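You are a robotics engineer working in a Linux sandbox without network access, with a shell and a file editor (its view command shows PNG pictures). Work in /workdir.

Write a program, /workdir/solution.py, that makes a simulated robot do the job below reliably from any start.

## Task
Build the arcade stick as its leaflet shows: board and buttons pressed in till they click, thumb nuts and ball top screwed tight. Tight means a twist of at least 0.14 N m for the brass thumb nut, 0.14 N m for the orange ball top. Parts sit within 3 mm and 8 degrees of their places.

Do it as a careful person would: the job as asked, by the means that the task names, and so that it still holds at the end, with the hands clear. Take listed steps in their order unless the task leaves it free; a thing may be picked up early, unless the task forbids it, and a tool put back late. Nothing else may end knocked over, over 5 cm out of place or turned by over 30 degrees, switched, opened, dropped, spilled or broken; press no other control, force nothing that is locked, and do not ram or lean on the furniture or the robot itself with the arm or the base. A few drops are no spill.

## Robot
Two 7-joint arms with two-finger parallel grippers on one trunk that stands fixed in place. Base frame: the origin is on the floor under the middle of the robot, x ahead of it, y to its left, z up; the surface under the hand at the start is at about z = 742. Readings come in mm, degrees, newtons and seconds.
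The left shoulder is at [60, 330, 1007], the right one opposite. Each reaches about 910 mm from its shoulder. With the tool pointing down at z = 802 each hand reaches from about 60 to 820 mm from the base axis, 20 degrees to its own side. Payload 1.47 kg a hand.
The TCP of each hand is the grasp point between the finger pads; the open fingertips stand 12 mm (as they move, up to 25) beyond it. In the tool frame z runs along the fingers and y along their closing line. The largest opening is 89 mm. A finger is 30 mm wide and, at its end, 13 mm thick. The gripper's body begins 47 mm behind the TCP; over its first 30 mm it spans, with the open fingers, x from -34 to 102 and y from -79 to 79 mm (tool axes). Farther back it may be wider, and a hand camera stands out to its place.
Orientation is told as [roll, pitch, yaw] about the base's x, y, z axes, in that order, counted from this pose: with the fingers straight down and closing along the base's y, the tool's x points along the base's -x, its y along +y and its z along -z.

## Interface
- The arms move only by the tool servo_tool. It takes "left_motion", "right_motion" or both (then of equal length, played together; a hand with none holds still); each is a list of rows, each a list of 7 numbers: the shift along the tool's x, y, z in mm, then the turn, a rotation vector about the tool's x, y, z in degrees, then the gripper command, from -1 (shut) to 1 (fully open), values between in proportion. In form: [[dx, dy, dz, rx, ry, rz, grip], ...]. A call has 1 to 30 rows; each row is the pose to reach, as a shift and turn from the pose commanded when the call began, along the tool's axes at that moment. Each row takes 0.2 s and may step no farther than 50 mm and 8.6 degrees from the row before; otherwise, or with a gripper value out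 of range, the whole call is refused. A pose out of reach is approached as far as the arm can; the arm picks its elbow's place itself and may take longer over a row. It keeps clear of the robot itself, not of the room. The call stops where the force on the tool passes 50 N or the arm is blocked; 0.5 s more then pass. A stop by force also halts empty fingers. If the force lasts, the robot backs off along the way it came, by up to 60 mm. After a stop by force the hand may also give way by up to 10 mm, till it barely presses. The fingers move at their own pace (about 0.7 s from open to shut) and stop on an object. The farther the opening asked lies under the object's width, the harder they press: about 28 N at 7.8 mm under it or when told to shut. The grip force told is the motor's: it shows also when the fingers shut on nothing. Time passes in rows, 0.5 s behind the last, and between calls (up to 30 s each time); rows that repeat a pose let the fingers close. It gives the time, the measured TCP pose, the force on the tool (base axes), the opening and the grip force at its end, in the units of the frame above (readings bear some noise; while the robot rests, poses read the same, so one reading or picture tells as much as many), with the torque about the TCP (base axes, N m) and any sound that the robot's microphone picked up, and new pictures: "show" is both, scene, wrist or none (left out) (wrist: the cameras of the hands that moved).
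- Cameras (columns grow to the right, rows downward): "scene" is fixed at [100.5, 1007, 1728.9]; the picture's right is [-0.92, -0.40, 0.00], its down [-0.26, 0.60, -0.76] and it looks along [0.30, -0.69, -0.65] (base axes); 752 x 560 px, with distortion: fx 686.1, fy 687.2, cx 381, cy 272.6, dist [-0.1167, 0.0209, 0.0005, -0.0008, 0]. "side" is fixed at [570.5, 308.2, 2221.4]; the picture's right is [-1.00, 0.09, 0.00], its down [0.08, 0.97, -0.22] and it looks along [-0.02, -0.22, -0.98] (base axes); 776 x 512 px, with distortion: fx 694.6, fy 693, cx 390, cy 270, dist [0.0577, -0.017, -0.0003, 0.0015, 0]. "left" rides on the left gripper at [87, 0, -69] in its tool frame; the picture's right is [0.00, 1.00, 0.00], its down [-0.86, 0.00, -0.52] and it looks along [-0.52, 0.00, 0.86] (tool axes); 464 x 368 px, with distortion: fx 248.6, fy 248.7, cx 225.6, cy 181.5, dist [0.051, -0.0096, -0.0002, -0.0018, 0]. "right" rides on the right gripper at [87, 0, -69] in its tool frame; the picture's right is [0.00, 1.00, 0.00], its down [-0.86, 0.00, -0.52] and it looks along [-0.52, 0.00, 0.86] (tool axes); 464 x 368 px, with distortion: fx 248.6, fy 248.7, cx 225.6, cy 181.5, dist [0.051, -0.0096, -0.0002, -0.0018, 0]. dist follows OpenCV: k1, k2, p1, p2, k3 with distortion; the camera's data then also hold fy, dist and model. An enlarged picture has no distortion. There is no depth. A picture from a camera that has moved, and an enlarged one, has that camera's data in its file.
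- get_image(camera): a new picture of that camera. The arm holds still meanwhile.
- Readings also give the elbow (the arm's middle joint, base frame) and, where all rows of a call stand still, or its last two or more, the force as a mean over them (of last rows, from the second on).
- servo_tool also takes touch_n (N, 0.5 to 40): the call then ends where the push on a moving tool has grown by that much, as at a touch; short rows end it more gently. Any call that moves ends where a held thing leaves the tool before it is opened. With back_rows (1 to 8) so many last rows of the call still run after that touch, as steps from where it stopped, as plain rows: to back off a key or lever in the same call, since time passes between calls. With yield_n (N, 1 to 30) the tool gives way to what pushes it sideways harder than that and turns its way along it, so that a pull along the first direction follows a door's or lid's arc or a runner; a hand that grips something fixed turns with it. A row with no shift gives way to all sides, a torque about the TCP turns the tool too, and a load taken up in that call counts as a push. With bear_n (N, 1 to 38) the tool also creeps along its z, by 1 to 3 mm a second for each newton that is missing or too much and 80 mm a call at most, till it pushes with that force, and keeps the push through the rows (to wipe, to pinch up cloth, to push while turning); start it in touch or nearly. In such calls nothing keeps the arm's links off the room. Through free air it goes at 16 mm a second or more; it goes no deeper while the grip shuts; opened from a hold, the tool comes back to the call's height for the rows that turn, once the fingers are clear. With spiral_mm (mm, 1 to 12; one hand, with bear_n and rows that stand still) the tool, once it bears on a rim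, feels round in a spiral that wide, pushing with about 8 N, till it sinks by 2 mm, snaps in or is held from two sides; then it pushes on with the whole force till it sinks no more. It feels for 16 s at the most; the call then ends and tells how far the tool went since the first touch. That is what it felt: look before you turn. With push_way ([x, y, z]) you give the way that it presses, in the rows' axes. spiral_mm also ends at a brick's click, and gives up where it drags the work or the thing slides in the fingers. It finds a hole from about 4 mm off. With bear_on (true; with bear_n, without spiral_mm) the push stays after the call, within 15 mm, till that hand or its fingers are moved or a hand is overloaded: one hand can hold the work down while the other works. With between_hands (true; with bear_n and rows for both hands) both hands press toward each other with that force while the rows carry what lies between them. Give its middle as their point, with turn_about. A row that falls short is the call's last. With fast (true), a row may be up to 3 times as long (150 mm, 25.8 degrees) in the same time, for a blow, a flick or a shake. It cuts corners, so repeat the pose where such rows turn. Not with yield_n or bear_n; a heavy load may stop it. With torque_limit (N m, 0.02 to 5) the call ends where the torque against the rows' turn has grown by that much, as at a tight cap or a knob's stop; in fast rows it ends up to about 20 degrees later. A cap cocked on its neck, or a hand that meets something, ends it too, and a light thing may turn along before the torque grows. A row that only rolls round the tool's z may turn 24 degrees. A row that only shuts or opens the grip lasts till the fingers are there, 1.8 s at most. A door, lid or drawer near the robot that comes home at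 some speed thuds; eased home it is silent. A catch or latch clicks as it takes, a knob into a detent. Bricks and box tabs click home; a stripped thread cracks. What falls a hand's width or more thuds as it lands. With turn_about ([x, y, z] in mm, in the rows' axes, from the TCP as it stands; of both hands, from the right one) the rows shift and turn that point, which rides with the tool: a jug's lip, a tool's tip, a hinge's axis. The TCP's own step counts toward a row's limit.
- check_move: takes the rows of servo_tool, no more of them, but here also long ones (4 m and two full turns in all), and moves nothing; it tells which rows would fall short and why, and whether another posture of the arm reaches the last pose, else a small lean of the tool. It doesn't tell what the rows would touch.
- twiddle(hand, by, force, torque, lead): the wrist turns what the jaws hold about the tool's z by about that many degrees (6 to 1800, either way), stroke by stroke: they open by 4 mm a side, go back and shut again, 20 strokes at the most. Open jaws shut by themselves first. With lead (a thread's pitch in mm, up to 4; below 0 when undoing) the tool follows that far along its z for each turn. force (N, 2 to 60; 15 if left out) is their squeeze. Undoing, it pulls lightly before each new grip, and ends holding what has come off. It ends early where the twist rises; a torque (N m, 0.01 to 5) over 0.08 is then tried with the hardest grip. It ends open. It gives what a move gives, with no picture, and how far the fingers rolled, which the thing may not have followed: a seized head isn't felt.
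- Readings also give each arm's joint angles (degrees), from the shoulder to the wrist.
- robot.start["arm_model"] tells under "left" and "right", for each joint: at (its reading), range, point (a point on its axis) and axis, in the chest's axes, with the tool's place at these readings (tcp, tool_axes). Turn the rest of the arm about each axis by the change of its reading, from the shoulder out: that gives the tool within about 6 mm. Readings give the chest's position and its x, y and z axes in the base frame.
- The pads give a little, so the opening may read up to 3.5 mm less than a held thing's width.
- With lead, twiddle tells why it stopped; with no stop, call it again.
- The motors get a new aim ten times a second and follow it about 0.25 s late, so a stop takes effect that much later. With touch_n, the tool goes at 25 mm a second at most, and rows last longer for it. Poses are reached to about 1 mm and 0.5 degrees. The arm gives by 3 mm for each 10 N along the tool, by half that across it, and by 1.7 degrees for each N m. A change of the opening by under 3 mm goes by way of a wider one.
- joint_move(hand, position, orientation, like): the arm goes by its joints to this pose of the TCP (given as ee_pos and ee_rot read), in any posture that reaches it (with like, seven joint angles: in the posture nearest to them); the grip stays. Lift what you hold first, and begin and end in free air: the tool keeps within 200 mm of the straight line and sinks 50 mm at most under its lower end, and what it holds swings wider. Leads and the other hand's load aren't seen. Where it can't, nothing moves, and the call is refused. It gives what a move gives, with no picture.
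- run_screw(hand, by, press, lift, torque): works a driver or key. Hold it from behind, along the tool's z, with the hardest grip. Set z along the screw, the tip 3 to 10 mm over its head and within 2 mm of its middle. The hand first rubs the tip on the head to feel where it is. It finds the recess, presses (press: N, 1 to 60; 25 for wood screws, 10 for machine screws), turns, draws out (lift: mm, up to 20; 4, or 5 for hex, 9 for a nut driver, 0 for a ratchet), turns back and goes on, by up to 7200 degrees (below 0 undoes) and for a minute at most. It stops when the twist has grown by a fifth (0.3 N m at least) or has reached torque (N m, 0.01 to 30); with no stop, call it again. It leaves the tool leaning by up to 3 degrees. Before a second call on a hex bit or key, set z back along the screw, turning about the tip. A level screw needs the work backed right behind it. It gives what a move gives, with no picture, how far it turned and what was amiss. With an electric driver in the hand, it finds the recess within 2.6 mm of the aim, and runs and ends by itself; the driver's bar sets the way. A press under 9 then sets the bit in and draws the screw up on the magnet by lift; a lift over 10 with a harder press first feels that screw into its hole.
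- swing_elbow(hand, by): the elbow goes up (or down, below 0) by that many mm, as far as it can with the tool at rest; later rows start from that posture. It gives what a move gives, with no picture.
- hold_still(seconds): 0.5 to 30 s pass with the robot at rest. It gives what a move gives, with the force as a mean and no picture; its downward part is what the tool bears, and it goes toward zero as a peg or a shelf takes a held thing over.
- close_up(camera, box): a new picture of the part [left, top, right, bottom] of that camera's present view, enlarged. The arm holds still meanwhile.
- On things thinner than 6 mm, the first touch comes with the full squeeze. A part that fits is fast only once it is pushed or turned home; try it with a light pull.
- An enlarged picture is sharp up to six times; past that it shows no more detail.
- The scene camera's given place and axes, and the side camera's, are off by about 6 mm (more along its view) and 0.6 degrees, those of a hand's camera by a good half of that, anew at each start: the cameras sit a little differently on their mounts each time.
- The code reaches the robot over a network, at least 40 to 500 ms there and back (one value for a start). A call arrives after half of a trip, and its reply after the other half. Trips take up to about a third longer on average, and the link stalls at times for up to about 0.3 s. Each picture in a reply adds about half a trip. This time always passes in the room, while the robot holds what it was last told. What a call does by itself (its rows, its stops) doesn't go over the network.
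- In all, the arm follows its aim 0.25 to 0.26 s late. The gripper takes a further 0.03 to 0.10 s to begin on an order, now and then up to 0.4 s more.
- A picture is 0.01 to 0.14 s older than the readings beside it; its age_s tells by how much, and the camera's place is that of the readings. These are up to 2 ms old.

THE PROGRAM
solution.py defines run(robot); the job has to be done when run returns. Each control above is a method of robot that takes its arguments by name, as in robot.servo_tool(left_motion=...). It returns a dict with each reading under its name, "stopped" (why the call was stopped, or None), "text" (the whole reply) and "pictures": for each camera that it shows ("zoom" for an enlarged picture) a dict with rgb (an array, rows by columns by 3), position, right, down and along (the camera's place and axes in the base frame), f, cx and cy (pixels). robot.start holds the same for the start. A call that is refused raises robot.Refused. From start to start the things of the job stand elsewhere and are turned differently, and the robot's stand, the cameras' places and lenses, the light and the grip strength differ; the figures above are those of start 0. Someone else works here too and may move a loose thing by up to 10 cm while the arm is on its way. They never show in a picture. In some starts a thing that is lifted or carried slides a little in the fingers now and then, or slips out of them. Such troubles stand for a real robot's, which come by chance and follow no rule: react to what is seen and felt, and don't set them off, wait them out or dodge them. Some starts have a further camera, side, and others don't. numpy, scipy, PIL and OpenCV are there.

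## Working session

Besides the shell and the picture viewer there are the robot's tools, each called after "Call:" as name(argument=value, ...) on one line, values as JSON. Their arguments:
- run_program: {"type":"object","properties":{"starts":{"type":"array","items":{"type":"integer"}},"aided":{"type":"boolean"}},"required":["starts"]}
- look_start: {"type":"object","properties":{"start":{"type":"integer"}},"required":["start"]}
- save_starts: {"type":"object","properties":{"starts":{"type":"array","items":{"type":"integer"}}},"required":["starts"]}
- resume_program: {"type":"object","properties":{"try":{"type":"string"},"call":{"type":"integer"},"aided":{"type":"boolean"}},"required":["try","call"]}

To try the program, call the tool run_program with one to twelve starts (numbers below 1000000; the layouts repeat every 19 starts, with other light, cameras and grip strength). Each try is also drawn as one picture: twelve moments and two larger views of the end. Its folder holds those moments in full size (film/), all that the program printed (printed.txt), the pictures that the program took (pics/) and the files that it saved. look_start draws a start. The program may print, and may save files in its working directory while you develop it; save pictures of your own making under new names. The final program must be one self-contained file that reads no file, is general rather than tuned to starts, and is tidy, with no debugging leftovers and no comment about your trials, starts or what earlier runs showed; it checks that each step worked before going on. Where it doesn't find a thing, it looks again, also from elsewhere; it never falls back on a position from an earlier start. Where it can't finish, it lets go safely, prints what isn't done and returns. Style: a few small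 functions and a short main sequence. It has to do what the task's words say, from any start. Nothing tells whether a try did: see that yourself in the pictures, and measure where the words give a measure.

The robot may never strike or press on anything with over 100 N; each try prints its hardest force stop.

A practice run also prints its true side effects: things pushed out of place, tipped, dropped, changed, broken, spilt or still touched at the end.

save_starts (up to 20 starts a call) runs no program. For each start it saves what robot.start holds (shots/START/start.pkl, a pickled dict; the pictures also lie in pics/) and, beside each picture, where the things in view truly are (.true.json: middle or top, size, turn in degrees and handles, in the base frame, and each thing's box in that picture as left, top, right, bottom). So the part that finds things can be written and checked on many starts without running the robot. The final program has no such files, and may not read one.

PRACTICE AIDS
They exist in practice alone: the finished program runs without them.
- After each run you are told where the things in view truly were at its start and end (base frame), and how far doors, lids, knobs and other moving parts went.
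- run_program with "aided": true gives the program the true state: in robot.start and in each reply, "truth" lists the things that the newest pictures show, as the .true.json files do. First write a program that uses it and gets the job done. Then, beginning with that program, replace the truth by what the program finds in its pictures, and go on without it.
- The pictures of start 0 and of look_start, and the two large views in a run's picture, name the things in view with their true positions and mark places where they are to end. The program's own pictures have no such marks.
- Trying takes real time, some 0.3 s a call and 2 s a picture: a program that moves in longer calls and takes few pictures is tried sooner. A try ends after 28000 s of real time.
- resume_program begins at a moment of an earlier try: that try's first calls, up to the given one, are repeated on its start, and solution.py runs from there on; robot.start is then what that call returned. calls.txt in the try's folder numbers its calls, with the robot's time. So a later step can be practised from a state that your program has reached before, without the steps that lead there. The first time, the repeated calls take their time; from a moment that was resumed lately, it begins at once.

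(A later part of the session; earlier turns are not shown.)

```bash
cd /workdir && ls && wc -l src/*.py && cat build.py
```

```text
M007.pkl
build.py
core.py
dev.py
exp.py
exp014.py
exp016.py
geo.py
hooks.py
layouts.py
lib0.py
mock.py
mont.py
off.py
offl.py
pics
runs
shapes.py
sheet.py
shots
solution.py
src
src_017
start0
t1.py
t10.py
t11.py
t2.py
t3.py
t4.py
t5.py
t6.py
t7.py
t8.py
t9.py
v
var1.py
  168 src/a_geometry.py
  108 src/b_kit.py
  203 src/c_pictures.py
  133 src/d_bench.py
  223 src/e_arms.py
  393 src/f_job.py
 1228 total
import glob,sys,pickle
s=''.join(open(f).read() for f in sorted(glob.glob('/workdir/src/*.py'))).rstrip('\n')+'\n'
if len(sys.argv)>1:
    L=[pickle.load(open(f'/workdir/shots/{k}/start.pkl','rb'))['left_ee_pos'] for k in range(19)]
    s+=open('/workdir/hooks.py').read()+f'LAYOUTS={L}\n'
    if sys.argv[1]!='-': s+=open(sys.argv[1]).read()
open('/workdir/solution.py','w').write(s)
```

```bash
cd /workdir && cat src/a_*.py src/b_*.py
```

```text
import re
from collections import Counter
from contextlib import suppress
from dataclasses import dataclass
from functools import cached_property
from itertools import combinations, product

import cv2
import numpy as np
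from scipy.optimize import least_squares
from scipy.spatial.transform import Rotation

UP = np.array([0.0, 0.0, 1.0])
CAMERA, WRIST = (87, 0, -69), (0, 0, -247)      # in the tool's frame
inv = np.linalg.inv
norm = np.linalg.norm


# ---------------------------------------------------------------- geometry

def unit(v):
    return np.asarray(v, float) / norm(v)


def wrap(angle, period=360.0):
    return (angle + period / 2) % period - period / 2


def frame(origin=(0, 0, 0), turn=(0, 0, 0)):
    """A pose as a 4 x 4 matrix, from its origin and a rotation vector in degrees."""
    pose = np.eye(4)
    pose[:3, :3], pose[:3, 3] = Rotation.from_rotvec(np.array(turn, float), degrees=True).as_matrix(), origin
    return pose


def upright(origin, yaw=0.0):
    return frame(origin, yaw * UP)


def turn_of(pose):
    return Rotation.from_matrix(pose[:3, :3]).as_rotvec(degrees=True)


def yaw_of(pose):
    return np.degrees(np.arctan2(pose[1, 0], pose[0, 0]))


def heading_of(tool):
    return np.degrees(np.arctan2(-tool[0, 1], tool[1, 1]))


def tilt_of(pose):
    return np.degrees(np.arccos(np.clip(pose[2, 2], -1, 1)))


def carry(pose, points):
    return np.asarray(points, float) @ pose[:3, :3].T + pose[:3, 3]


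def nudged(pose, shift=(0, 0, 0), turn=(0, 0, 0)):
    """The pose shifted and turned about its own origin, both along the base's axes."""
    return frame(pose[:3, 3] + shift, turn) @ frame(turn=turn_of(pose))


def raised(pose, height):
    return nudged(pose, height * UP)


def centred(pose, point, place):
    """The pose shifted so that its own point comes to the place."""
    return nudged(pose, place - carry(pose, point))


def glide(start, poses, step):
    """Poses in small steps that lead through the given ones."""
    path = []
    for last, pose in zip([start, *poses], poses):
        shift, turn = (pose - last)[:3, 3], turn_of(pose @ inv(last))
        count = int(max(norm(shift) / step, norm(turn) / 8.2)) + 1
        path += [nudged(last, share * shift, share * turn) for share in np.arange(1, count + 1) / count]
    return path


def tool_pose(tcp, yaw=0.0, pitch=0.0, roll=0.0):
    turn = Rotation.from_euler("xyz", [roll, pitch, yaw], degrees=True).as_rotvec(degrees=True)
    return frame(tcp, turn) @ frame(turn=(0, 180, 0))


def fingertip(opening):
    """How far the fingertips stand beyond the TCP."""
    return np.sqrt(55 ** 2 - (opening / 2 - 8.9) ** 2) - 30.0


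# Edges are rows of a point and the edge's direction there.

def circle(centre, radius, count=24):
    a = (np.arange(count) + 0.5) * 2 * np.pi / count
    return np.c_[np.asarray(centre) + radius * np.c_[np.cos(a), np.sin(a), 0 * a], -np.sin(a), np.cos(a), 0 * a]


def line(start, end, step):
    way = np.subtract(end, start)
    count = max(1, int(norm(way) / step))
    return np.c_[start + np.outer((np.arange(count) + 0.5) / count, way), np.tile(unit(way), (count, 1))]


def polyline(corners, z, step):
    return np.vstack([line((*a, z), (*b, z), step) for a, b in zip(corners, corners[1:])])


def rectangle(x, y, width, depth, z, step):
    signs = [(-1, -1), (1, -1), (1, 1), (-1, 1), (-1, -1)]
    return polyline([(x + a * width / 2, y + b * depth / 2) for a, b in signs], z, step)


def placed(pose, edges):
    return np.c_[carry(pose, edges[:, :3]), edges[:, 3:] @ pose[:3, :3].T]


class Shape:
    """Cylinders (x, y, radius, bottom, top), boxes (x, y, width, depth, bottom, top), spheres and drawn edges."""

    def __init__(self, cylinders=(), boxes=(), spheres=(), marks=(), step=2.0):
        self.cylinders, self.boxes, self.spheres, self.step = cylinders, boxes, spheres, step
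        self.fixed = list(marks)
        for x, y, radius, *levels in cylinders:
            self.fixed += [circle((x, y, z), radius, max(10, int(6.3 * radius / step))) for z in levels]
        for *plan, bottom, top in boxes:
            self.fixed += [rectangle(*plan, z, step) for z in (bottom, top)]

    def contains(self, points, margin=0.0):
        x, y, z = np.moveaxis(points, -1, 0)
        inside = np.zeros(x.shape, bool)
        for cx, cy, radius, bottom, top in self.cylinders:
            inside |= (np.hypot(x - cx, y - cy) < radius + margin) & (z > bottom - margin) & (z < top + margin)
        for cx, cy, width, depth, bottom, top in self.boxes:
            inside |= ((abs(x - cx) < width / 2 + margin) & (abs(y - cy) < depth / 2 + margin)
                       & (z > bottom - margin) & (z < top + margin))
        for height, radius in self.spheres:
            inside |= np.hypot(np.hypot(x, y), z - height) < radius + margin
        return inside

    def hides(self, points, eye, depths=np.geomspace(0.4, 90, 36)):
        way = (eye - points) / norm(eye - points, axis=1, keepdims=True)
        return self.contains(points[:, None] + way[:, None] * depths[:, None], -0.1).any(1)

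    def outline(self, eye):
        """The edges that are seen from the eye."""
        edges = list(self.fixed)
        for x, y, radius, bottom, top in self.cylinders:
            bearing = np.arctan2(eye[1] - y, eye[0] - x)
            spread = np.arccos(radius / max(radius, np.hypot(eye[0] - x, eye[1] - y)))
            for a in (bearing - spread, bearing + spread):
                at = (x + radius * np.cos(a), y + radius * np.sin(a))
                edges.append(line((*at, bottom), (*at, top), self.step))
        for height, radius in self.spheres:
            way = eye - height * UP
            share = radius / norm(way)
            facing = frame(height * UP, Rotation.align_vectors([way], [UP])[0].as_rotvec(degrees=True))
            edges.append(placed(facing, circle((0, 0, radius * share), radius * np.sqrt(1 - share ** 2), 60)))
        edges = np.vstack(edges)
        return edges[~self.hides(edges[:, :3], eye)]

    def hull(self, pose):
        """Points that span the shape."""
        return carry(pose, np.vstack([*self.fixed, self.outline(carry(inv(pose), pose[:3, 3] + 900 * UP))])[:, :3])


# ---------------------------------------------------------------- the kit, in mm above each part's underside

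TABLE = 742.0
TRAY, STAND, RIM, LID = 8.0, 20.0, 50.0, 53.0
HOLES = {"red": [(-10, 5), (-10, -33)], "yellow": [(26, 19), (26, -19)], "green": [(62, 19), (62, -19)],
         "blue": [(98, 13), (98, -25)], "white": [(-30, 58), (6, 58)]}
STUDS = [(-118, 68), (-118, -68), (118, 68), (118, -68)]
SHAFT, POSTS = (-80, -4), (40, 8)
STRIPE = np.array([(-130, -48.8), (-44.1, -48.8), (-23.3, -64.8), (130, -64.8)])
STRIPE_SIDE = np.array([(0, 4.2), (2.6, 4.2), (2.6, 4.2), (0, 4.2)])
SIGNS = [(a, b) for a in (-1, 1) for b in (-1, 1)]
ANY_TURN = range(0, 360, 15)

# Hue in degrees, saturation and brightness, each from and to.
COLOURS = {"red": [-15, 10, 0.45, 1, 30, 999], "orange": [10, 35, 0.55, 1, 30, 999],
           "yellow": [36, 66, 0.25, 1, 30, 999], "green": [110, 170, 0.35, 1, 30, 999],
           "blue": [205, 240, 0.45, 1, 30, 999], "white": [-99, 360, 0, 0.14, 90, 999],
           "black": [-99, 360, 0, 1, 0, 105], "mat": [170, 206, 0.12, 0.45, 50, 999],
           "wood": [25, 62, 0.22, 0.62, 70, 999], "stripe": [8, 30, 0.22, 1, 130, 999],
           "brass": [34, 70, 0.1, 0.9, 40, 999]}


@dataclass(eq=False)
class Part:
    name: str
    shape: Shape
    height: float
    radius: float
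    spots: dict = None             # for each of its colours, points that show it
    period: float = 0.0            # the turn after which it looks the same; 0 for round parts
    levels: tuple = (0.0, TRAY)    # heights above the bench at which it may stand
    tumbles: bool = False
    match: float = 0.4             # the least share of its edges that a close picture must show
    grips: tuple = ()              # the closing line's turn, and the part's width along it
    band: float = 0.0              # the height at which the pads take it
    bite: float = 0.0              # how far the fingertips reach past that
    turns: tuple = ANY_TURN        # in which it fits its place
    depths: tuple = ()             # heights above its place at which it meets it, is caught, and is let go
    crown: float = 0.0             # the height at which it is pressed till it clicks
    lead: float = 0.0              # of its thread

    @property
    def middle(self):
        return self.height / 2 * UP


def button(colour, bore):
    shape = Shape(cylinders=[(0, 0, bore - 0.45, 1, 25), (0, 0, bore + 1.6, 25, 27.5), (0, 0, bore - 2.6, 27.5, 31.7)])
    return Part(colour + " button", shape, 32, bore + 1.6, {colour: circle(24 * UP, bore - 7, 8)}, tumbles=True,
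                match=0.5, grips=[(0, 2 * bore + 3.2)], band=26, bite=6, depths=(24.5, 22.5, 14.5), crown=32.8)


CASE = Part("case", Shape(
    cylinders=[(POSTS[0] + 26 * a, POSTS[1] + 14 * b, 3.9, 8, 14) for a, b in SIGNS],
    boxes=[(128.5 * s, 0, 3, 160, 0, RIM) for s in (-1, 1)] + [(0, 78.5 * s, 260, 3, 0, RIM) for s in (-1, 1)]
    + [(*stud, 18, 18, 8, RIM) for stud in STUDS] + [(SHAFT[0] + 30 * s, SHAFT[1], 3.2, 63, 8, 18) for s in (-1, 1)]
    + [(SHAFT[0], SHAFT[1] + 30 * s, 63, 3.2, 8, 18) for s in (-1, 1)], step=4),
    66, 150, {"black": rectangle(*SHAFT, 60, 60, 13, 15)}, period=360, levels=(0,))
CASE_ROOM = Shape(boxes=[(0, 0, 260, 160, 0, 120)])
PANEL = Part("top panel", Shape(
    marks=[circle((*hole, 3), 12 if colour == "white" else 15) for colour in HOLES for hole in HOLES[colour]]
    + [circle((*stud, 3), 3, 8) for stud in STUDS] + [circle((*SHAFT, 3), 12), circle((*SHAFT, 3), 29, 60)]
    + [polyline(STRIPE + s * STRIPE_SIDE, 3, 3) for s in (-1, 1)] + [rectangle(0, 0, 260, 160, 3, 8)]),
    3, 150, {"stripe": polyline(STRIPE, 3, 10)}, period=360,
    levels=(STAND, RIM, RIM + 14, 0), bite=3, turns=[0], depths=(24, 3, -1))
LEVER = Part("lever unit", Shape(
    cylinders=[(0, 0, 4.4, 42, 72), (0, 0, 3, 72, 81)], boxes=[(0, 0, 55.2, 55.2, 0, 21), (0, 0, 55.8, 55.8, 41, 42)],
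    marks=[circle((21 * a, 21 * b, 42), 2.5, 12) for a, b in SIGNS], step=3),
    82, 40, {}, period=90, tumbles=True, grips=[(0, 56)], band=41, bite=16, turns=[0, 180], depths=(11, 3, -2))
BOARD = Part("board", Shape(
    boxes=[(0, 0, 62, 37.6, 0, 1.6), (0, -15.2, 52, 6, 1.6, 8.6), (0, 14, 12.5, 9.4, 1.6, 9.1)],
    marks=[circle((26 * s, 14, 1.6), 2, 12) for s in (-1, 1)]),
    9, 36, {"green": rectangle(0, 3, 48, 12, 1.6, 8)}, period=360, levels=(STAND, TRAY, 0),
    grips=[(0, 37.6), (90, 62), (180, 37.6), (270, 62)], band=1, bite=4, turns=[0], depths=(6, 3, -2), crown=2)
NUT = Part("thumb nut", Shape(
    cylinders=[(0, 0, 6.5, 0, 3), (0, 0, 10.75, 3, 12)], marks=[circle(12 * UP, 2.8, 16), circle(0 * UP, 3.6, 16)],
    step=1.2), 12, 11, {"brass": circle(9 * UP, 6, 8)}, tumbles=True, match=0.6, grips=[(0, 21.5)], band=8.5,
    bite=5, depths=(13, 8, 3), lead=0.8)
BUTTONS = {colour: button(colour, 12 if colour == "white" else 15) for colour in HOLES}
SLEEVE = Part("sleeve", Shape(
    cylinders=[(0, 0, 6.25, 0, 29.4)], marks=[circle(z * UP, 4.75) for z in (0, 29.4)], step=1.5),
    29.4, 6.25, {"orange": line(2 * UP, 22 * UP, 3)}, tumbles=True, grips=[(0, 12.5)], band=20, bite=7,
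    depths=(40, 20, 2))
WASHER = Part("dust washer", Shape(cylinders=[(0, 0, 18.9, 0, 2)], marks=[circle(z * UP, 7) for z in (0, 2)]),
              2, 19, {"black": circle(UP, 13, 12)}, levels=(STAND, TRAY, 0), grips=[(0, 37.8)], band=1, bite=3,
              depths=(36, 15, 3))
BALL = Part("ball top", Shape(spheres=[(16.0, 17.4)]), 33.4, 17.4, {"orange": circle(16 * UP, 10, 8)},
            grips=[(0, 34.8)], band=16, bite=8, depths=(9, 6, 2), lead=1.0)

# The leaflet's steps: each part and its place in the case's frame.
STEPS = [(LEVER, (*SHAFT, 7)), (BOARD, (*POSTS, 13.5)), (PANEL, (0, 0, RIM)), *[(NUT, (*stud, LID)) for stud in STUDS],
         *[(BUTTONS[colour], (*hole, 28.5)) for colour in HOLES for hole in HOLES[colour]],
         (SLEEVE, (*SHAFT, 49)), (WASHER, (*SHAFT, LID)), (BALL, (*SHAFT, 80.3))]
CROSSWISE = [upright((20, 0, RIM), turn) for turn in (-90, 90)]


def resting(part, levels, tilts):
    """Poses over the origin in which the part may rest."""
    poses = []
    for tilt in tilts:
        period = 360 if tilt % 180 else part.period
        for yaw in np.arange(0, period, min(30, 350 / part.radius)) if period else [0]:
            pose = centred(upright(0 * UP, yaw) @ frame(turn=(tilt, 0, 0)), part.middle, part.middle)
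            lowest = part.shape.hull(pose)[:, 2].min() if tilt else 0
            poses += [raised(pose, level - lowest) for level in levels]
    return poses
```

```bash
cd /workdir && cat src/c_*.py src/d_*.py
```

```text
# ---------------------------------------------------------------- pictures

def white_balance(rgb):
    """Gains for red, green and blue that give the bench's mat the same colour in each camera."""
    pixels = rgb.reshape(-1, 3).astype(float)
    red, green, blue = pixels.T + 8
    mat = pixels[(blue > 1.04 * red) & (blue < 1.6 * red) & (green > 1.06 * red) & (green > 90)]
    gains = (146, 172, 183) / np.median(mat, axis=0) if len(mat) else np.ones(3)
    return np.float32(gains / gains.min())


def edge_images(image):
    """For four directions, how strong an edge the image has along it, up to 255."""
    dx, dy = cv2.Sobel(image, cv2.CV_32F, 1, 0), cv2.Sobel(image, cv2.CV_32F, 0, 1)
    across = np.sqrt([cv2.transform(d * d, np.ones((1, 3))) for d in (dy, 0.7 * (dy - dx), dx, 0.7 * (dy + dx))])
    return np.clip((across - 0.6 * across[[2, 3, 0, 1]]) * 2.8, 0, 255)


def direction_of(x, y):
    return np.int32(np.round(np.degrees(np.arctan2(y, x)) / 45) % 4)


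class View:
    """An undistorted picture from a hand's camera."""

    def __init__(self, picture, arm):
        self.rgb, self.f = np.uint8(picture["rgb"]), picture["f"]
        self.centre = np.array([picture["cx"], picture["cy"]]) - 0.5
        self.arm, self.tool, self.opening = arm, arm.pose, arm.opening

    @property
    def camera(self):
        return self.tool @ self.arm.mount

    @property
    def eye(self):
        return self.camera[:3, 3]

    def project(self, points):
        local = carry(inv(self.camera), points)
        return self.centre + self.f * local[..., :2] / np.maximum(local[..., 2:], 1)

    def sample(self, image, points):
        return cv2.remap(image, np.float32(self.project(points[None, :, :3])), None, cv2.INTER_NEAREST)[0]

    @cached_property
    def clear(self):
        """1 where the picture isn't hidden by the fingers."""
        mask, tip = np.zeros(self.rgb.shape[:2], np.uint8), fingertip(self.opening)
        mask[3:-3, 3:-3] = 1
        for side in (-1, 1):
            for near, far, back, front in [(-1, 7, 40, -1), (-1, 15, 40, 8), (-6, 30, 90, 34)]:
                corners = [(x, side * (self.opening / 2 + y), tip - z)
                           for x in (-16, 16) for y in (near, far) for z in (back, front)]
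                cv2.fillConvexPoly(mask, cv2.convexHull(np.int32(self.project(carry(self.tool, corners)))), 0)
        return mask

    def coloured(self, colour):
        """255 where the picture has the colour."""
        hsv = cv2.cvtColor(cv2.GaussianBlur(np.minimum(self.rgb * self.arm.gains, 255), None, 0.7), cv2.COLOR_RGB2HSV)
        hsv[..., 0] -= 360 * (hsv[..., 0] > 300)
        return cv2.inRange(hsv, *np.reshape(COLOURS[colour], (3, 2)).T.astype(float))

    def outline(self, shape, pose, floor=0.0):
        """The shape's edges above the floor that this picture shows, in the shape's own frame."""
        edges = shape.outline(carry(inv(pose), self.eye))
        points = carry(pose, edges[:, :3])
        return edges[(self.sample(self.clear, points) > 0) & (points[:, 2] > floor)]

    def support(self, edges, shifts, blur):
        """How well the picture shows the edges after each shift, seen with the blur in mm."""
        zoom = min(1, norm(edges[:, :3].mean(0) - self.eye) / self.f / blur)
        strength = edge_images(cv2.resize(self.rgb, None, fx=zoom, fy=zoom, interpolation=cv2.INTER_AREA))
        at, middle = self.project(edges[:, :3]), edges[:, :3].mean(0)
        ways = direction_of(*(self.project(edges[:, :3] + edges[:, 3:]) - at).T)
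        pixels = np.float32((at + (self.project(middle + shifts) - self.project(middle))[:, None] + 0.5) * zoom - 0.5)
        return sum(cv2.remap(strength[way], pixels[:, ways == way], None, cv2.INTER_LINEAR).sum(1) for way in set(ways)) / len(ways)

    def find_edges(self, edges, reach):
        """For each edge point: the nearest sharp change of colour across it, within the reach in mm.

        Gives its pixel, the normal, whether there is one, and the pixels in a mm."""
        scale = self.f / norm(edges[:, :3].mean(0) - self.eye)
        reach, at = max(2, round(reach * scale)), self.project(edges[:, :3])
        along = self.project(edges[:, :3] + 0.1 * edges[:, 3:]) - at
        along /= norm(along, axis=1, keepdims=True) + 1e-9
        normal, steps = along[:, ::-1] * [1, -1], np.arange(-reach - 1, reach + 1.01, 0.5)
        grid, image = at[:, None] + steps[:, None] * normal[:, None], np.float32(self.rgb)
        lines = [cv2.remap(image, np.float32(grid + side * along[:, None]), None, cv2.INTER_LINEAR,
                           borderMode=cv2.BORDER_REPLICATE) for side in (-1, 0, 1)]
        profile = sum(lines) / 3
        slope, steps = norm(profile[:, 2:] - profile[:, :-2], axis=2), steps[1:-1]
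        slope = np.sqrt(np.maximum(0, slope ** 2 - (0.7 * norm(lines[2] - lines[0], axis=2)[:, 1:-1]) ** 2))
        best = (np.sqrt(slope) * np.exp(-0.4 * (steps / reach) ** 2))[:, 1:-1].argmax(1) + 1
        before, peak, after = (slope[np.arange(len(best)), best + k] for k in (-1, 0, 1))
        offset = steps[best] + 0.25 * np.clip((before - after) / np.minimum(before - 2 * peak + after, -1e-6), -2, 2)
        good = (peak > 5) & (peak >= before) & (peak >= after)
        return at + offset[:, None] * normal, normal, good, np.full(len(at), scale)


def fit_step(model, x, reach, stiffness):
    """Moves x so that the edges of model(x), a list of (view, edges), come onto the pictures' edges."""
    found = [view.find_edges(edges, reach) for view, edges in model(x)]
    pixels, normal, good, scale = map(np.concatenate, zip(*found))

    def misses(x):
        return ((np.vstack([view.project(edges[:, :3]) for view, edges in model(x)]) - pixels) * normal).sum(1)

    miss = misses(x)
    slope = np.array([misses(x + 0.01 * e) - miss for e in np.eye(len(x))]).T / 0.01
    step, spring, reach = 0 * x, np.diag(stiffness), np.maximum(2, reach * scale)
    for width in np.geomspace(reach, np.maximum(0.5, reach / 5), 6):
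        weighted = slope.T * good / (1 + ((miss + slope @ step) / width) ** 2)
        step = -np.linalg.solve(weighted @ slope + spring, weighted @ miss + spring @ x)
    return x + step, np.mean(good & (abs(miss + slope @ step) < np.maximum(1.2, 0.4 * scale)))


LEVEL = np.array([0.3, 0.3, 1e6, 1e6, 1e6, 0.3])
FREE = np.array([0.3, 0.3, 0.3, 0.05, 0.05, 0.05])


def best_shift(views, part, guess, floor, reach=8):
    """The guess shifted to where the views show most of the part's edges, and a score for that."""
    steps = np.linspace(-reach, reach, 19)
    shifts, score = np.array(list(product(steps, steps, steps if len(views) > 1 else [0]))), np.zeros(1)
    for view in views:
        edges = placed(guess, view.outline(part.shape, guess, floor))
        if len(edges):
            score = score + view.support(edges[::len(edges) // 120 + 1], shifts, reach / 10)
    return nudged(guess, shifts[score.argmax()] * score.any()), score.max()


def fit_pose(views, part, guess, stiffness, reach=1.5, floor=0.0):
    """The pose near the guess at which the part matches the views, and the share of its edges that match."""
    def pose_at(x):
        return centred(nudged(guess, turn=x[3:]), part.middle, carry(guess, part.middle) + x[:3])

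    x, quality = np.zeros(6), 0.0
    for reach in np.geomspace(reach, 0.7, 6):
        seen = [(view, view.outline(part.shape, pose_at(x), floor)) for view in views]
        seen = [(view, edges) for view, edges in seen if len(edges) > 10]
        if not seen:
            return guess, 0.0
        x, quality = fit_step(lambda x: [(view, placed(pose_at(x), edges)) for view, edges in seen], x, reach, stiffness)
    return pose_at(x), quality


def track(view, part, guess, stiffness=LEVEL):
    return fit_pose([view], part, best_shift([view], part, guess, 0)[0], stiffness)


def best_fit(views, part, guesses, floor):
    """The best fit from the likeliest of the guesses. Only an upright part can reach below the floor."""
    fits, starts = [], sorted((best_shift(views, part, pose, floor) for pose in guesses), key=lambda start: -start[1])
    for (start, _), reach in product(starts[:4], (1.5, 4)):
        pose, quality = fit_pose(views, part, start, FREE, reach, floor)
        possible = tilt_of(pose) < 45 or part.shape.hull(pose)[:, 2].min() > floor - 3
        fits.append((pose, quality * possible * (1 if tilt_of(pose) < 8 else 0.95)))
    return max(fits, key=lambda fit: fit[1])


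def identify(views, part, guess, floor):
    """The part's pose near the guess, however it lies, and the share of its edges that match."""
    def in_place(poses):
        return [centred(pose, part.middle, carry(guess, part.middle)) for pose in poses]

    twins = [guess @ frame(turn=(180, 0, 0))] if part.tumbles else [guess @ frame(turn=180 * UP)] if part is BOARD else []
    pose, quality = best_fit(views, part, in_place([guess, *twins]), floor)
    if part.tumbles and quality < part.match + 0.12:
        pose, quality = best_fit(views, part, in_place([pose, *resting(part, [0], (0, 40, 90, 180))]), floor)
    if tilt_of(pose) < 8:
        pose = centred(upright(0 * UP, yaw_of(pose)), part.middle, carry(pose, part.middle))
        pose[2, 3] = next((TABLE + z for z in part.levels if abs(TABLE + z - pose[2, 3]) < 2), pose[2, 3])
        pose = fit_pose(views, part, pose, LEVEL, 1, floor)[0]
    for colour, spots in part.spots.items():
        share = np.mean([view.sample(view.coloured(colour), placed(pose, spots)) for view in views]) / 255
        quality *= min(1, share / 0.25)
    return pose, quality


def fit_mount(views, panel, spots):
    """Fits a camera's place on its hand to views of spots on the panel. Gives the panel's pose, and the match."""
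    arm, mount = views[0].arm, views[0].arm.mount
    shown = [view.project(carry(best_shift([view], PANEL, panel, 0, 24)[0], spot)) for view, spot in zip(views, spots)]

    def pose_at(x):
        arm.mount = mount @ frame(x[3:6], x[6:])
        return nudged(panel, (*x[:2], 0), x[2] * UP)

    def misses(x):
        points = carry(pose_at(x), spots)
        offsets = [(view.project(point) - pixel) * 80 / view.f for view, point, pixel in zip(views, points, shown)]
        return np.r_[np.ravel(offsets), x / (30, 30, 1, 12, 12, 12, 0.3, 0.3, 0.3)]

    x = least_squares(misses, np.zeros(9), loss="soft_l1").x
    for reach in (6, 5, 4, 3, 2, 1.5, 1, 0.5, 0.3):
        pose = pose_at(x)
        seen = [(view, view.outline(PANEL.shape, pose)) for view in views]
        x, quality = fit_step(lambda x: [(view, placed(pose_at(x), edges)) for view, edges in seen if len(edges)],
                              x, reach, np.r_[[0.1] * 6, [10] * 3])
    return pose_at(x * (quality > 0.6)), quality


# ---------------------------------------------------------------- the map of the bench

CELL, BORDER = 2.0, 80
GRID = np.stack(np.mgrid[160:900:CELL, -640:580:CELL, TABLE:TABLE + 1], -1)[:, :, 0]
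ROWS, COLUMNS = SIZE = GRID.shape[:2]


def cell_of(points):
    cells = np.round((np.asarray(points)[..., :2] - GRID[0, 0, :2]) / CELL).astype(int)
    return tuple(np.moveaxis(np.clip(cells, 0, np.subtract(SIZE, 1)), -1, 0))


@dataclass(eq=False)
class Match:
    """A place where a part may be."""
    part: Part
    pose: np.ndarray
    score: float

    @cached_property
    def middle(self):
        return carry(self.pose, self.part.middle)

    def is_near(self, point, distance=14):
        return norm((self.middle - point)[:2]) < distance


class Scan:
    """Views of the bench that overlap. What they agree on at some level is at that level."""

    def __init__(self, views):
        self.views, self.layers = views, {}
        self.steepness = [np.uint8(255 * ((view.eye[2] - TABLE) / norm(GRID - view.eye, axis=2)) ** 3) for view in views]

    def slices(self, images, z):
        """The images as they fall on the level z, each with a mask of the cells that it shows."""
        corners = np.float32([(-20, -20), (-20, 20), (20, -20), (20, 20)])
        for view, image in zip(self.views, images):
            cells = corners + np.float32(cell_of(view.eye)[::-1])
            pixels = view.project(np.c_[GRID[0, 0, :2] + CELL * cells[:, ::-1], [TABLE + z] * 4])
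            warp = cv2.getPerspectiveTransform(np.float32(pixels), cells)
            yield [np.float32(cv2.warpPerspective(layer, warp, SIZE[::-1])) for layer in (image, view.clear)]

    def layer(self, colour, z):
        """In what share of the views each cell has the colour or, without one, an edge in each of four directions."""
        if (colour, z) not in self.layers:
            total, count, images = 0, 30, [view.coloured(colour) if colour else view.rgb for view in self.views]
            for (image, seen), weight in zip(self.slices(images, z), self.steepness):
                if not colour:
                    image, seen = edge_images(image), cv2.erode(seen, None)
                total, count = total + seen * weight * image, count + seen * weight
            self.layers[colour, z] = [np.pad(share, BORDER) for share in np.uint8(total / count).reshape(-1, *SIZE)]
        return self.layers[colour, z]

    def support(self, edges, colour=None):
        """How well the views show the edges, or the colour along them, when they are shifted to each cell."""
        total = np.zeros(SIZE, np.uint16)
        ways = direction_of(edges[:, 4], edges[:, 3]) * (not colour)
        for row, column, level, way in np.int32(np.c_[np.round(edges[:, :3] / (CELL, CELL, 4)), ways]):
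            total += self.layer(colour, 4 * level)[way][BORDER + row:, BORDER + column:][:ROWS, :COLUMNS]
        return total / np.float32(255 * len(edges))

    def search(self, part, poses, count):
        """The best matches of the part in any of the poses, with their scores."""
        best, which, found = np.zeros(SIZE, np.float32), np.zeros(SIZE, int), []
        for k, pose in enumerate(poses):
            edges = placed(pose, part.shape.outline(carry(inv(pose), 500 * UP)))
            edges = edges[abs(edges[:, 5]) < 0.8]
            score = self.support(edges[::len(edges) // 80 + 1]) * (1 if tilt_of(pose) < 1 else 0.8)
            for colour, spots in part.spots.items():
                score *= self.support(placed(pose, spots), colour)
            which[score > best], best = k, np.maximum(best, score)
        for _ in range(count):
            cell = np.unravel_index(best.argmax(), SIZE)
            found.append((nudged(poses[which[cell]], GRID[cell]), best[cell]))
            best[norm(GRID - GRID[cell], axis=2) < part.radius + 12] = 0
        return found

    def heights(self):
        """Over each cell, the lowest level through which the bare mat or the tray is seen."""
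        heights = np.full(SIZE, 300, np.float32)
        mat, wood = ([cv2.morphologyEx(view.coloured(colour), cv2.MORPH_OPEN, np.ones((size, size))) for view in self.views]
                     for colour, size in [("mat", 3), ("wood", 7)])
        for z in (230, 180, 140, 110, 90, 70, 55, 42, 32, 24, 16, TRAY, 0):
            bare = map(np.maximum, mat, wood) if z else mat
            heights[sum(seen * image for image, seen in self.slices(bare, z)) > 400] = z
        before_edge = np.cumsum(heights < 30, axis=0) == 0
        return np.where(before_edge & (GRID[..., 0] < 330), heights.clip(max=30), heights)


def footprint(part, pose, margin):
    mask = np.ones(SIZE, np.uint8)
    cv2.fillConvexPoly(mask, cv2.convexHull(np.int32(cell_of(part.shape.hull(pose))[::-1]).T.copy()), 0)
    return CELL * cv2.distanceTransform(mask, cv2.DIST_L2, 5) <= margin


def hand_points(opening):
    """Points on the outside of the fingers, the gripper, its camera and the wrist, in the tool's frame."""
    tip, y = fingertip(opening), opening / 2
    half = [(x, y + out, tip - back) for x in np.arange(-15, 16, 5) for out, back in [(0, 0), (6, 0), (13, 10), (28, 34)]]
    half += [(x, y, -47) for x in (-34, 0, 34) for y in (0, 40, 79)] + [(x, 25, -47) for x in (70, 102)]
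    half += [(x, y, z) for x, y in [(-50, 0), (-35, 35), (0, 50), (35, 35)] for z in (-120, -180, -240)]
    return np.vstack([half, np.multiply(half, (1, -1, 1))])


@dataclass
class Bench:
    """How high things stand over each cell of the bench."""
    heights: np.ndarray

    def stamp(self, part, pose):
        self.heights[footprint(part, pose, 4)] = pose[2, 3] - TABLE + part.height

    def clear(self, part, pose):
        cells, level = footprint(part, pose, 6), part.shape.hull(pose)[:, 2].min() - TABLE
        self.heights[cells] = np.minimum(self.heights[cells], max(0, round(level) - 6))

    def bareness(self, point, radius):
        """The share of a circle round the point on which nothing stands."""
        return np.mean(self.heights[cell_of(circle(point, radius))] <= 16)

    def crowding(self, tools, opening, target):
        """For each pose of the tool, how much of what stands on the bench would be in its way or hide the target."""
        openings = np.broadcast_to(opening, len(tools))
        points = np.array([carry(tool, hand_points(width)) for tool, width in zip(tools, openings)])
        sight = np.array([np.linspace(target, carry(tool, CAMERA), 28)[3:] for tool in tools])
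        cost = 6.0 * (TABLE + self.heights[cell_of(sight)] > sight[..., 2]).sum(1)
        for size, weight in [(3, 1.0), (9, 0.15)]:
            tops = cv2.dilate(self.heights, np.ones((size, size)))[cell_of(points)]
            cost += weight * np.clip(TABLE + tops + size - points[..., 2], 0, 25).sum(1, where=tops > 0)
        return cost
```

```bash
cd /workdir && cat src/e_*.py
```

```text
# ---------------------------------------------------------------- the arms

TRAVEL = TABLE + 150       # the hands cross the bench at this height,
FRONT = 530                # and no farther out than this, since tall things stand at its back
TWIST = 0.2


class Setback(Exception):
    """Something didn't work, and may be tried again."""


class NotThere(Setback):
    """A close look didn't show the part."""


class Rig:
    """The robot, with its latest readings and whether it has heard a part click home."""

    def __init__(self, robot):
        self.robot, self.reply, self.clicked = robot, robot.start, False

    def call(self, control, **arguments):
        self.reply = self.ask(control, **arguments)
        return self.reply

    def ask(self, control, **arguments):
        try:
            reply = getattr(self.robot, control)(**arguments)
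        except self.robot.Refused as refusal:
            raise Setback(f"{control} was refused: {refusal}")
        self.clicked |= bool(re.search("heard.*(snap|click)", reply["text"]))
        return reply


class Arm:
    def __init__(self, rig, name):
        start = rig.robot.start
        self.rig, self.name, self.side, self.grip = rig, name, 1 if name == "left" else -1, 1.0
        self.shoulder = np.add(start["chest position"], start["arm_model"][name]["point"][0])
        self.lens = lens = start["pictures"][name]
        camera = frame(lens["position"])
        camera[:3, :3] = np.array([lens["right"], lens["down"], lens["along"]]).T
        self.mount, self.gains = inv(self.pose) @ nudged(camera), white_balance(lens["rgb"])

    def read(self, key):
        return np.array(self.rig.reply[f"{self.name}_{key}"], float)

    @property
    def pose(self):
        return tool_pose(self.read("ee_pos"), *self.read("ee_rot")[::-1])

    @property
    def opening(self):
        return float(self.read("opening"))

    @property
    def is_twisted(self):
        return any(abs(self.read("joint angles")[[0, 2, 4]]) > (120, 80, 50))

    def is_at(self, pose):
        return norm((self.pose - pose)[:3, 3]) < 6 and norm(turn_of(inv(pose) @ self.pose)) < 3

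    # Planning

    def bearing(self, point):
        x, y, _ = point - self.shoulder
        return np.degrees(np.arctan2(y, x))

    def winding(self, tool):
        """How far the wrist is wound in this pose, from 0 to 360 degrees. It can't turn through 0."""
        return self.side * (heading_of(tool) - self.bearing(carry(tool, WRIST))) % 360

    def wound(self, tcp, winding):
        return tool_pose(tcp, self.bearing(tcp) + self.side * winding)

    def strain(self, tool):
        """A cost that grows as the pose, or the one over it, nears the arm's limits."""
        wrist = carry(tool, WRIST) + max(0, TRAVEL - tool[2, 3]) * UP - self.shoulder
        along, winding = wrist @ tool[:3, 2], self.winding(tool)
        stretch = np.hypot(np.sqrt(wrist @ wrist - along ** 2) - 76, along)
        beyond = np.array([(stretch - 600) / 35, (55 - winding) / 25, (winding - 270) / 42,
                           (280 - norm(wrist[:2])) / 100, (190 - wrist[0]) / 80]).clip(0)
        return np.inf if beyond.max() > 1.6 else 20 * beyond @ beyond + abs(winding - 100) / 40

    def route(self, start, goal):
        """Up, back to the front of the bench, across the way round that the wrist allows, out and down."""
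        tops = [raised(pose, max(0, TRAVEL - pose[2, 3])) for pose in (start, goal)]
        ends = [nudged(top, (min(0, FRONT - top[0, 3]), 0, 0)) for top in tops]
        windings = [self.winding(start), self.winding(goal)]
        if np.allclose(start, self.pose):
            joint = 180 + self.read("joint angles")[6]
            windings[0] = joint + wrap(windings[0] - joint)
        turn = self.side * (windings[1] - windings[0]) + self.bearing(carry(goal, WRIST)) - self.bearing(carry(start, WRIST))
        lean = turn_of(inv(nudged(start, turn=turn * UP)) @ goal)
        across = [nudged(ends[0], share * (ends[1] - ends[0])[:3, 3], share * turn * UP) @ frame(turn=share * lean)
                  for share in (0, 1 / 3, 2 / 3, 1)]
        return [tops[0], *across, tops[1], goal]

    def motion(self, poses):
        """The poses as rows, with turns that run on past half a circle."""
        rows, turn, back = [], 0, inv(self.pose)
        for pose in poses:
            short = turn_of(back @ pose)
            turn = min(short, short * (1 - 360 / (norm(short) + 1e-9)), key=lambda way: norm(way - turn))
            rows.append(np.r_[(back @ pose)[:3, 3], turn, self.grip].tolist())
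        return {self.name + "_motion": rows}

    def can_visit(self, *goals):
        poses = sum((self.route(a, b) for a, b in zip([self.pose, *goals], goals)), [])
        return "every row is in reach" in self.rig.ask("check_move", **self.motion(poses))["text"]

    # Moving

    def play(self, poses, **options):
        return self.rig.call("servo_tool", **self.motion(poses), **options)["stopped"]

    def move(self, *poses, step=45.0, **options):
        """Moves through the poses; gives the reason if it was stopped."""
        while poses:
            path = glide(self.pose, poses, step)
            path, poses = path[:20], path[20:]
            stopped = self.play(path if poses else path + path[-1:], **options)
            if stopped:
                return stopped

    def travel(self, goal, **options):
        *across, goal = self.route(self.pose, goal)
        stopped = self.move(*across, *glide(across[-1], [goal], 20), **options)
        stopped = stopped or (not self.is_at(goal) and self.move(goal, touch_n=10))
        if stopped or not self.is_at(goal):
            raise Setback(f"the {self.name} hand didn't get there: {stopped or 'out of reach'}")

    def park(self):
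        """Goes out of the way, in an unwound posture."""
        pose = self.wound(self.shoulder + (290, self.side * 190, 0), 70)
        if not self.is_at(pose):
            self.move(*self.route(self.pose, pose))
        if not self.is_at(pose) or self.is_twisted:
            self.move(raised(self.pose, pose[2, 3] - self.pose[2, 3]))
            self.rig.call("joint_move", hand=self.name, position=pose[:3, 3].tolist(),
                          orientation=[0, 0, wrap(heading_of(pose))], like=[-30 + 10 * self.side, -25, 0, 135, 0, 70, -110])

    def settle(self, pose, tolerance):
        """Comes down onto the pose in short steps, each of which takes out some of the last one's sideways error."""
        for k in range(4, -1, -1):
            aim = nudged(pose, 0.6 * k * UP + (k < 4) * 0.3 * (self.pose - pose)[:3, 3] * (1, 1, 0))
            if self.move(aim, step=12, touch_n=8) or norm((self.pose - pose)[:2, 3]) < tolerance:
                break

    def lower(self, pose, force):
        """Goes straight down to the pose's height, or till it touches; gives how far above that it ends."""
        self.move(raised(self.pose, pose[2, 3] - self.pose[2, 3]), step=3, touch_n=force)
        return self.pose[2, 3] - pose[2, 3]

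    def bear(self, force, **options):
        self.play([self.pose] * 6, bear_n=force, **options)

    def feel_in(self, pose, slack):
        """Lowers what it holds to the pose, feeling round if it catches; tells whether it came within the slack."""
        if all(self.lower(pose, force) > slack and self.opening > 3 for force in (5, 12)):
            self.bear(8, spiral_mm=3, push_way=(-UP @ self.pose[:3, :3]).tolist())
        return self.pose[2, 3] - pose[2, 3] <= slack

    # The fingers

    def set_opening(self, width):
        self.grip = float(np.clip(2 * width / 88.8 - 1, -1, 1))

    def work_fingers(self, width):
        self.set_opening(width)
        self.play([self.pose])

    def let_go(self):
        self.work_fingers(self.opening + 10)
        self.move(raised(self.pose, 25), step=8)

    def twiddle(self, by, **options):
        """Turns what is in the jaws; tells whether the twist rose as high as it should."""
        text = self.rig.call("twiddle", hand=self.name, by=by, **options)["text"]
        slipped = re.search(r"strokes slip, at about ([\d.]*\d) N m", text)
        return "rose to the torque" in text or bool(slipped) and float(slipped[1]) > 0.9 * TWIST

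    def tighten(self, lead):
        """Screws down what is in the jaws; tells whether it came tight twice running."""
        options = dict(force=20, lead=lead, torque=TWIST)
        return any(self.twiddle(1440, **options) and self.twiddle(180, **options) for _ in range(3))

    # The camera

    def facing(self, point, distance, yaw, pitch=0.0):
        """The tool's pose from which its camera has the point in the middle of the picture."""
        return centred(tool_pose(point, yaw, pitch), carry(self.mount, distance * UP), point)

    def look(self, point=None, radius=np.inf):
        """A picture of the whole view, or of the given radius round the point."""
        lens, size = self.lens, np.array(self.lens["rgb"].shape[1::-1])
        local = UP if point is None else carry(inv(self.pose @ self.mount), point)
        flat = local[:2] / local[2]
        middle = (lens["f"] * flat * (1 + lens["dist"][0] * flat @ flat) + [lens["cx"], lens["cy"]]) / size
        half = np.clip(lens["f"] * radius / local[2] / size[1], 1 / 12, 1 / 2)
        middle = np.clip(middle, half, 1 - half)
        box = np.round(np.r_[(middle - half) * size, (middle + half) * size]).astype(int).tolist()
        return View(self.rig.ask("close_up", camera=self.name, box=box)["pictures"]["zoom"], self)

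    def look_at(self, part, pose):
        return self.look(carry(pose, part.middle), max(part.radius, part.height / 2) + 14)

    def calibrate(self, panel):
        """Looks at the panel from many sides to learn how the camera sits on the hand; gives the panel's pose."""
        views, spots = [], [(0, 0, 3)] * 2 + [(-50, -15, 3)] * 3 + [(20, -20, 3), (0, 0, 3)]
        stands = [(320, 60, 0, 130, 80), (320, 60, 0, 130, -80), (175, 60, 0, 55, 0), (250, 140, 15, 85, 0),
                  (175, 230, 0, 55, 0), (175, 230, 0, 55, 0), (300, 230, 0, 130, -60)]
        for point, (distance, winding, pitch, radius, aside) in zip(carry(panel, spots), stands):
            bearing = self.bearing(point)
            aim = carry(upright(point, bearing), (0, aside, 0))
            self.move(*self.route(self.pose, self.facing(aim, distance, bearing + self.side * winding, pitch)))
            views.append(self.look(point, radius))
        panel, quality = fit_mount(views, panel, spots)
        if quality <= 0.6:
            raise Setback(f"the {self.name} camera doesn't see the panel where it was")
        return panel
```

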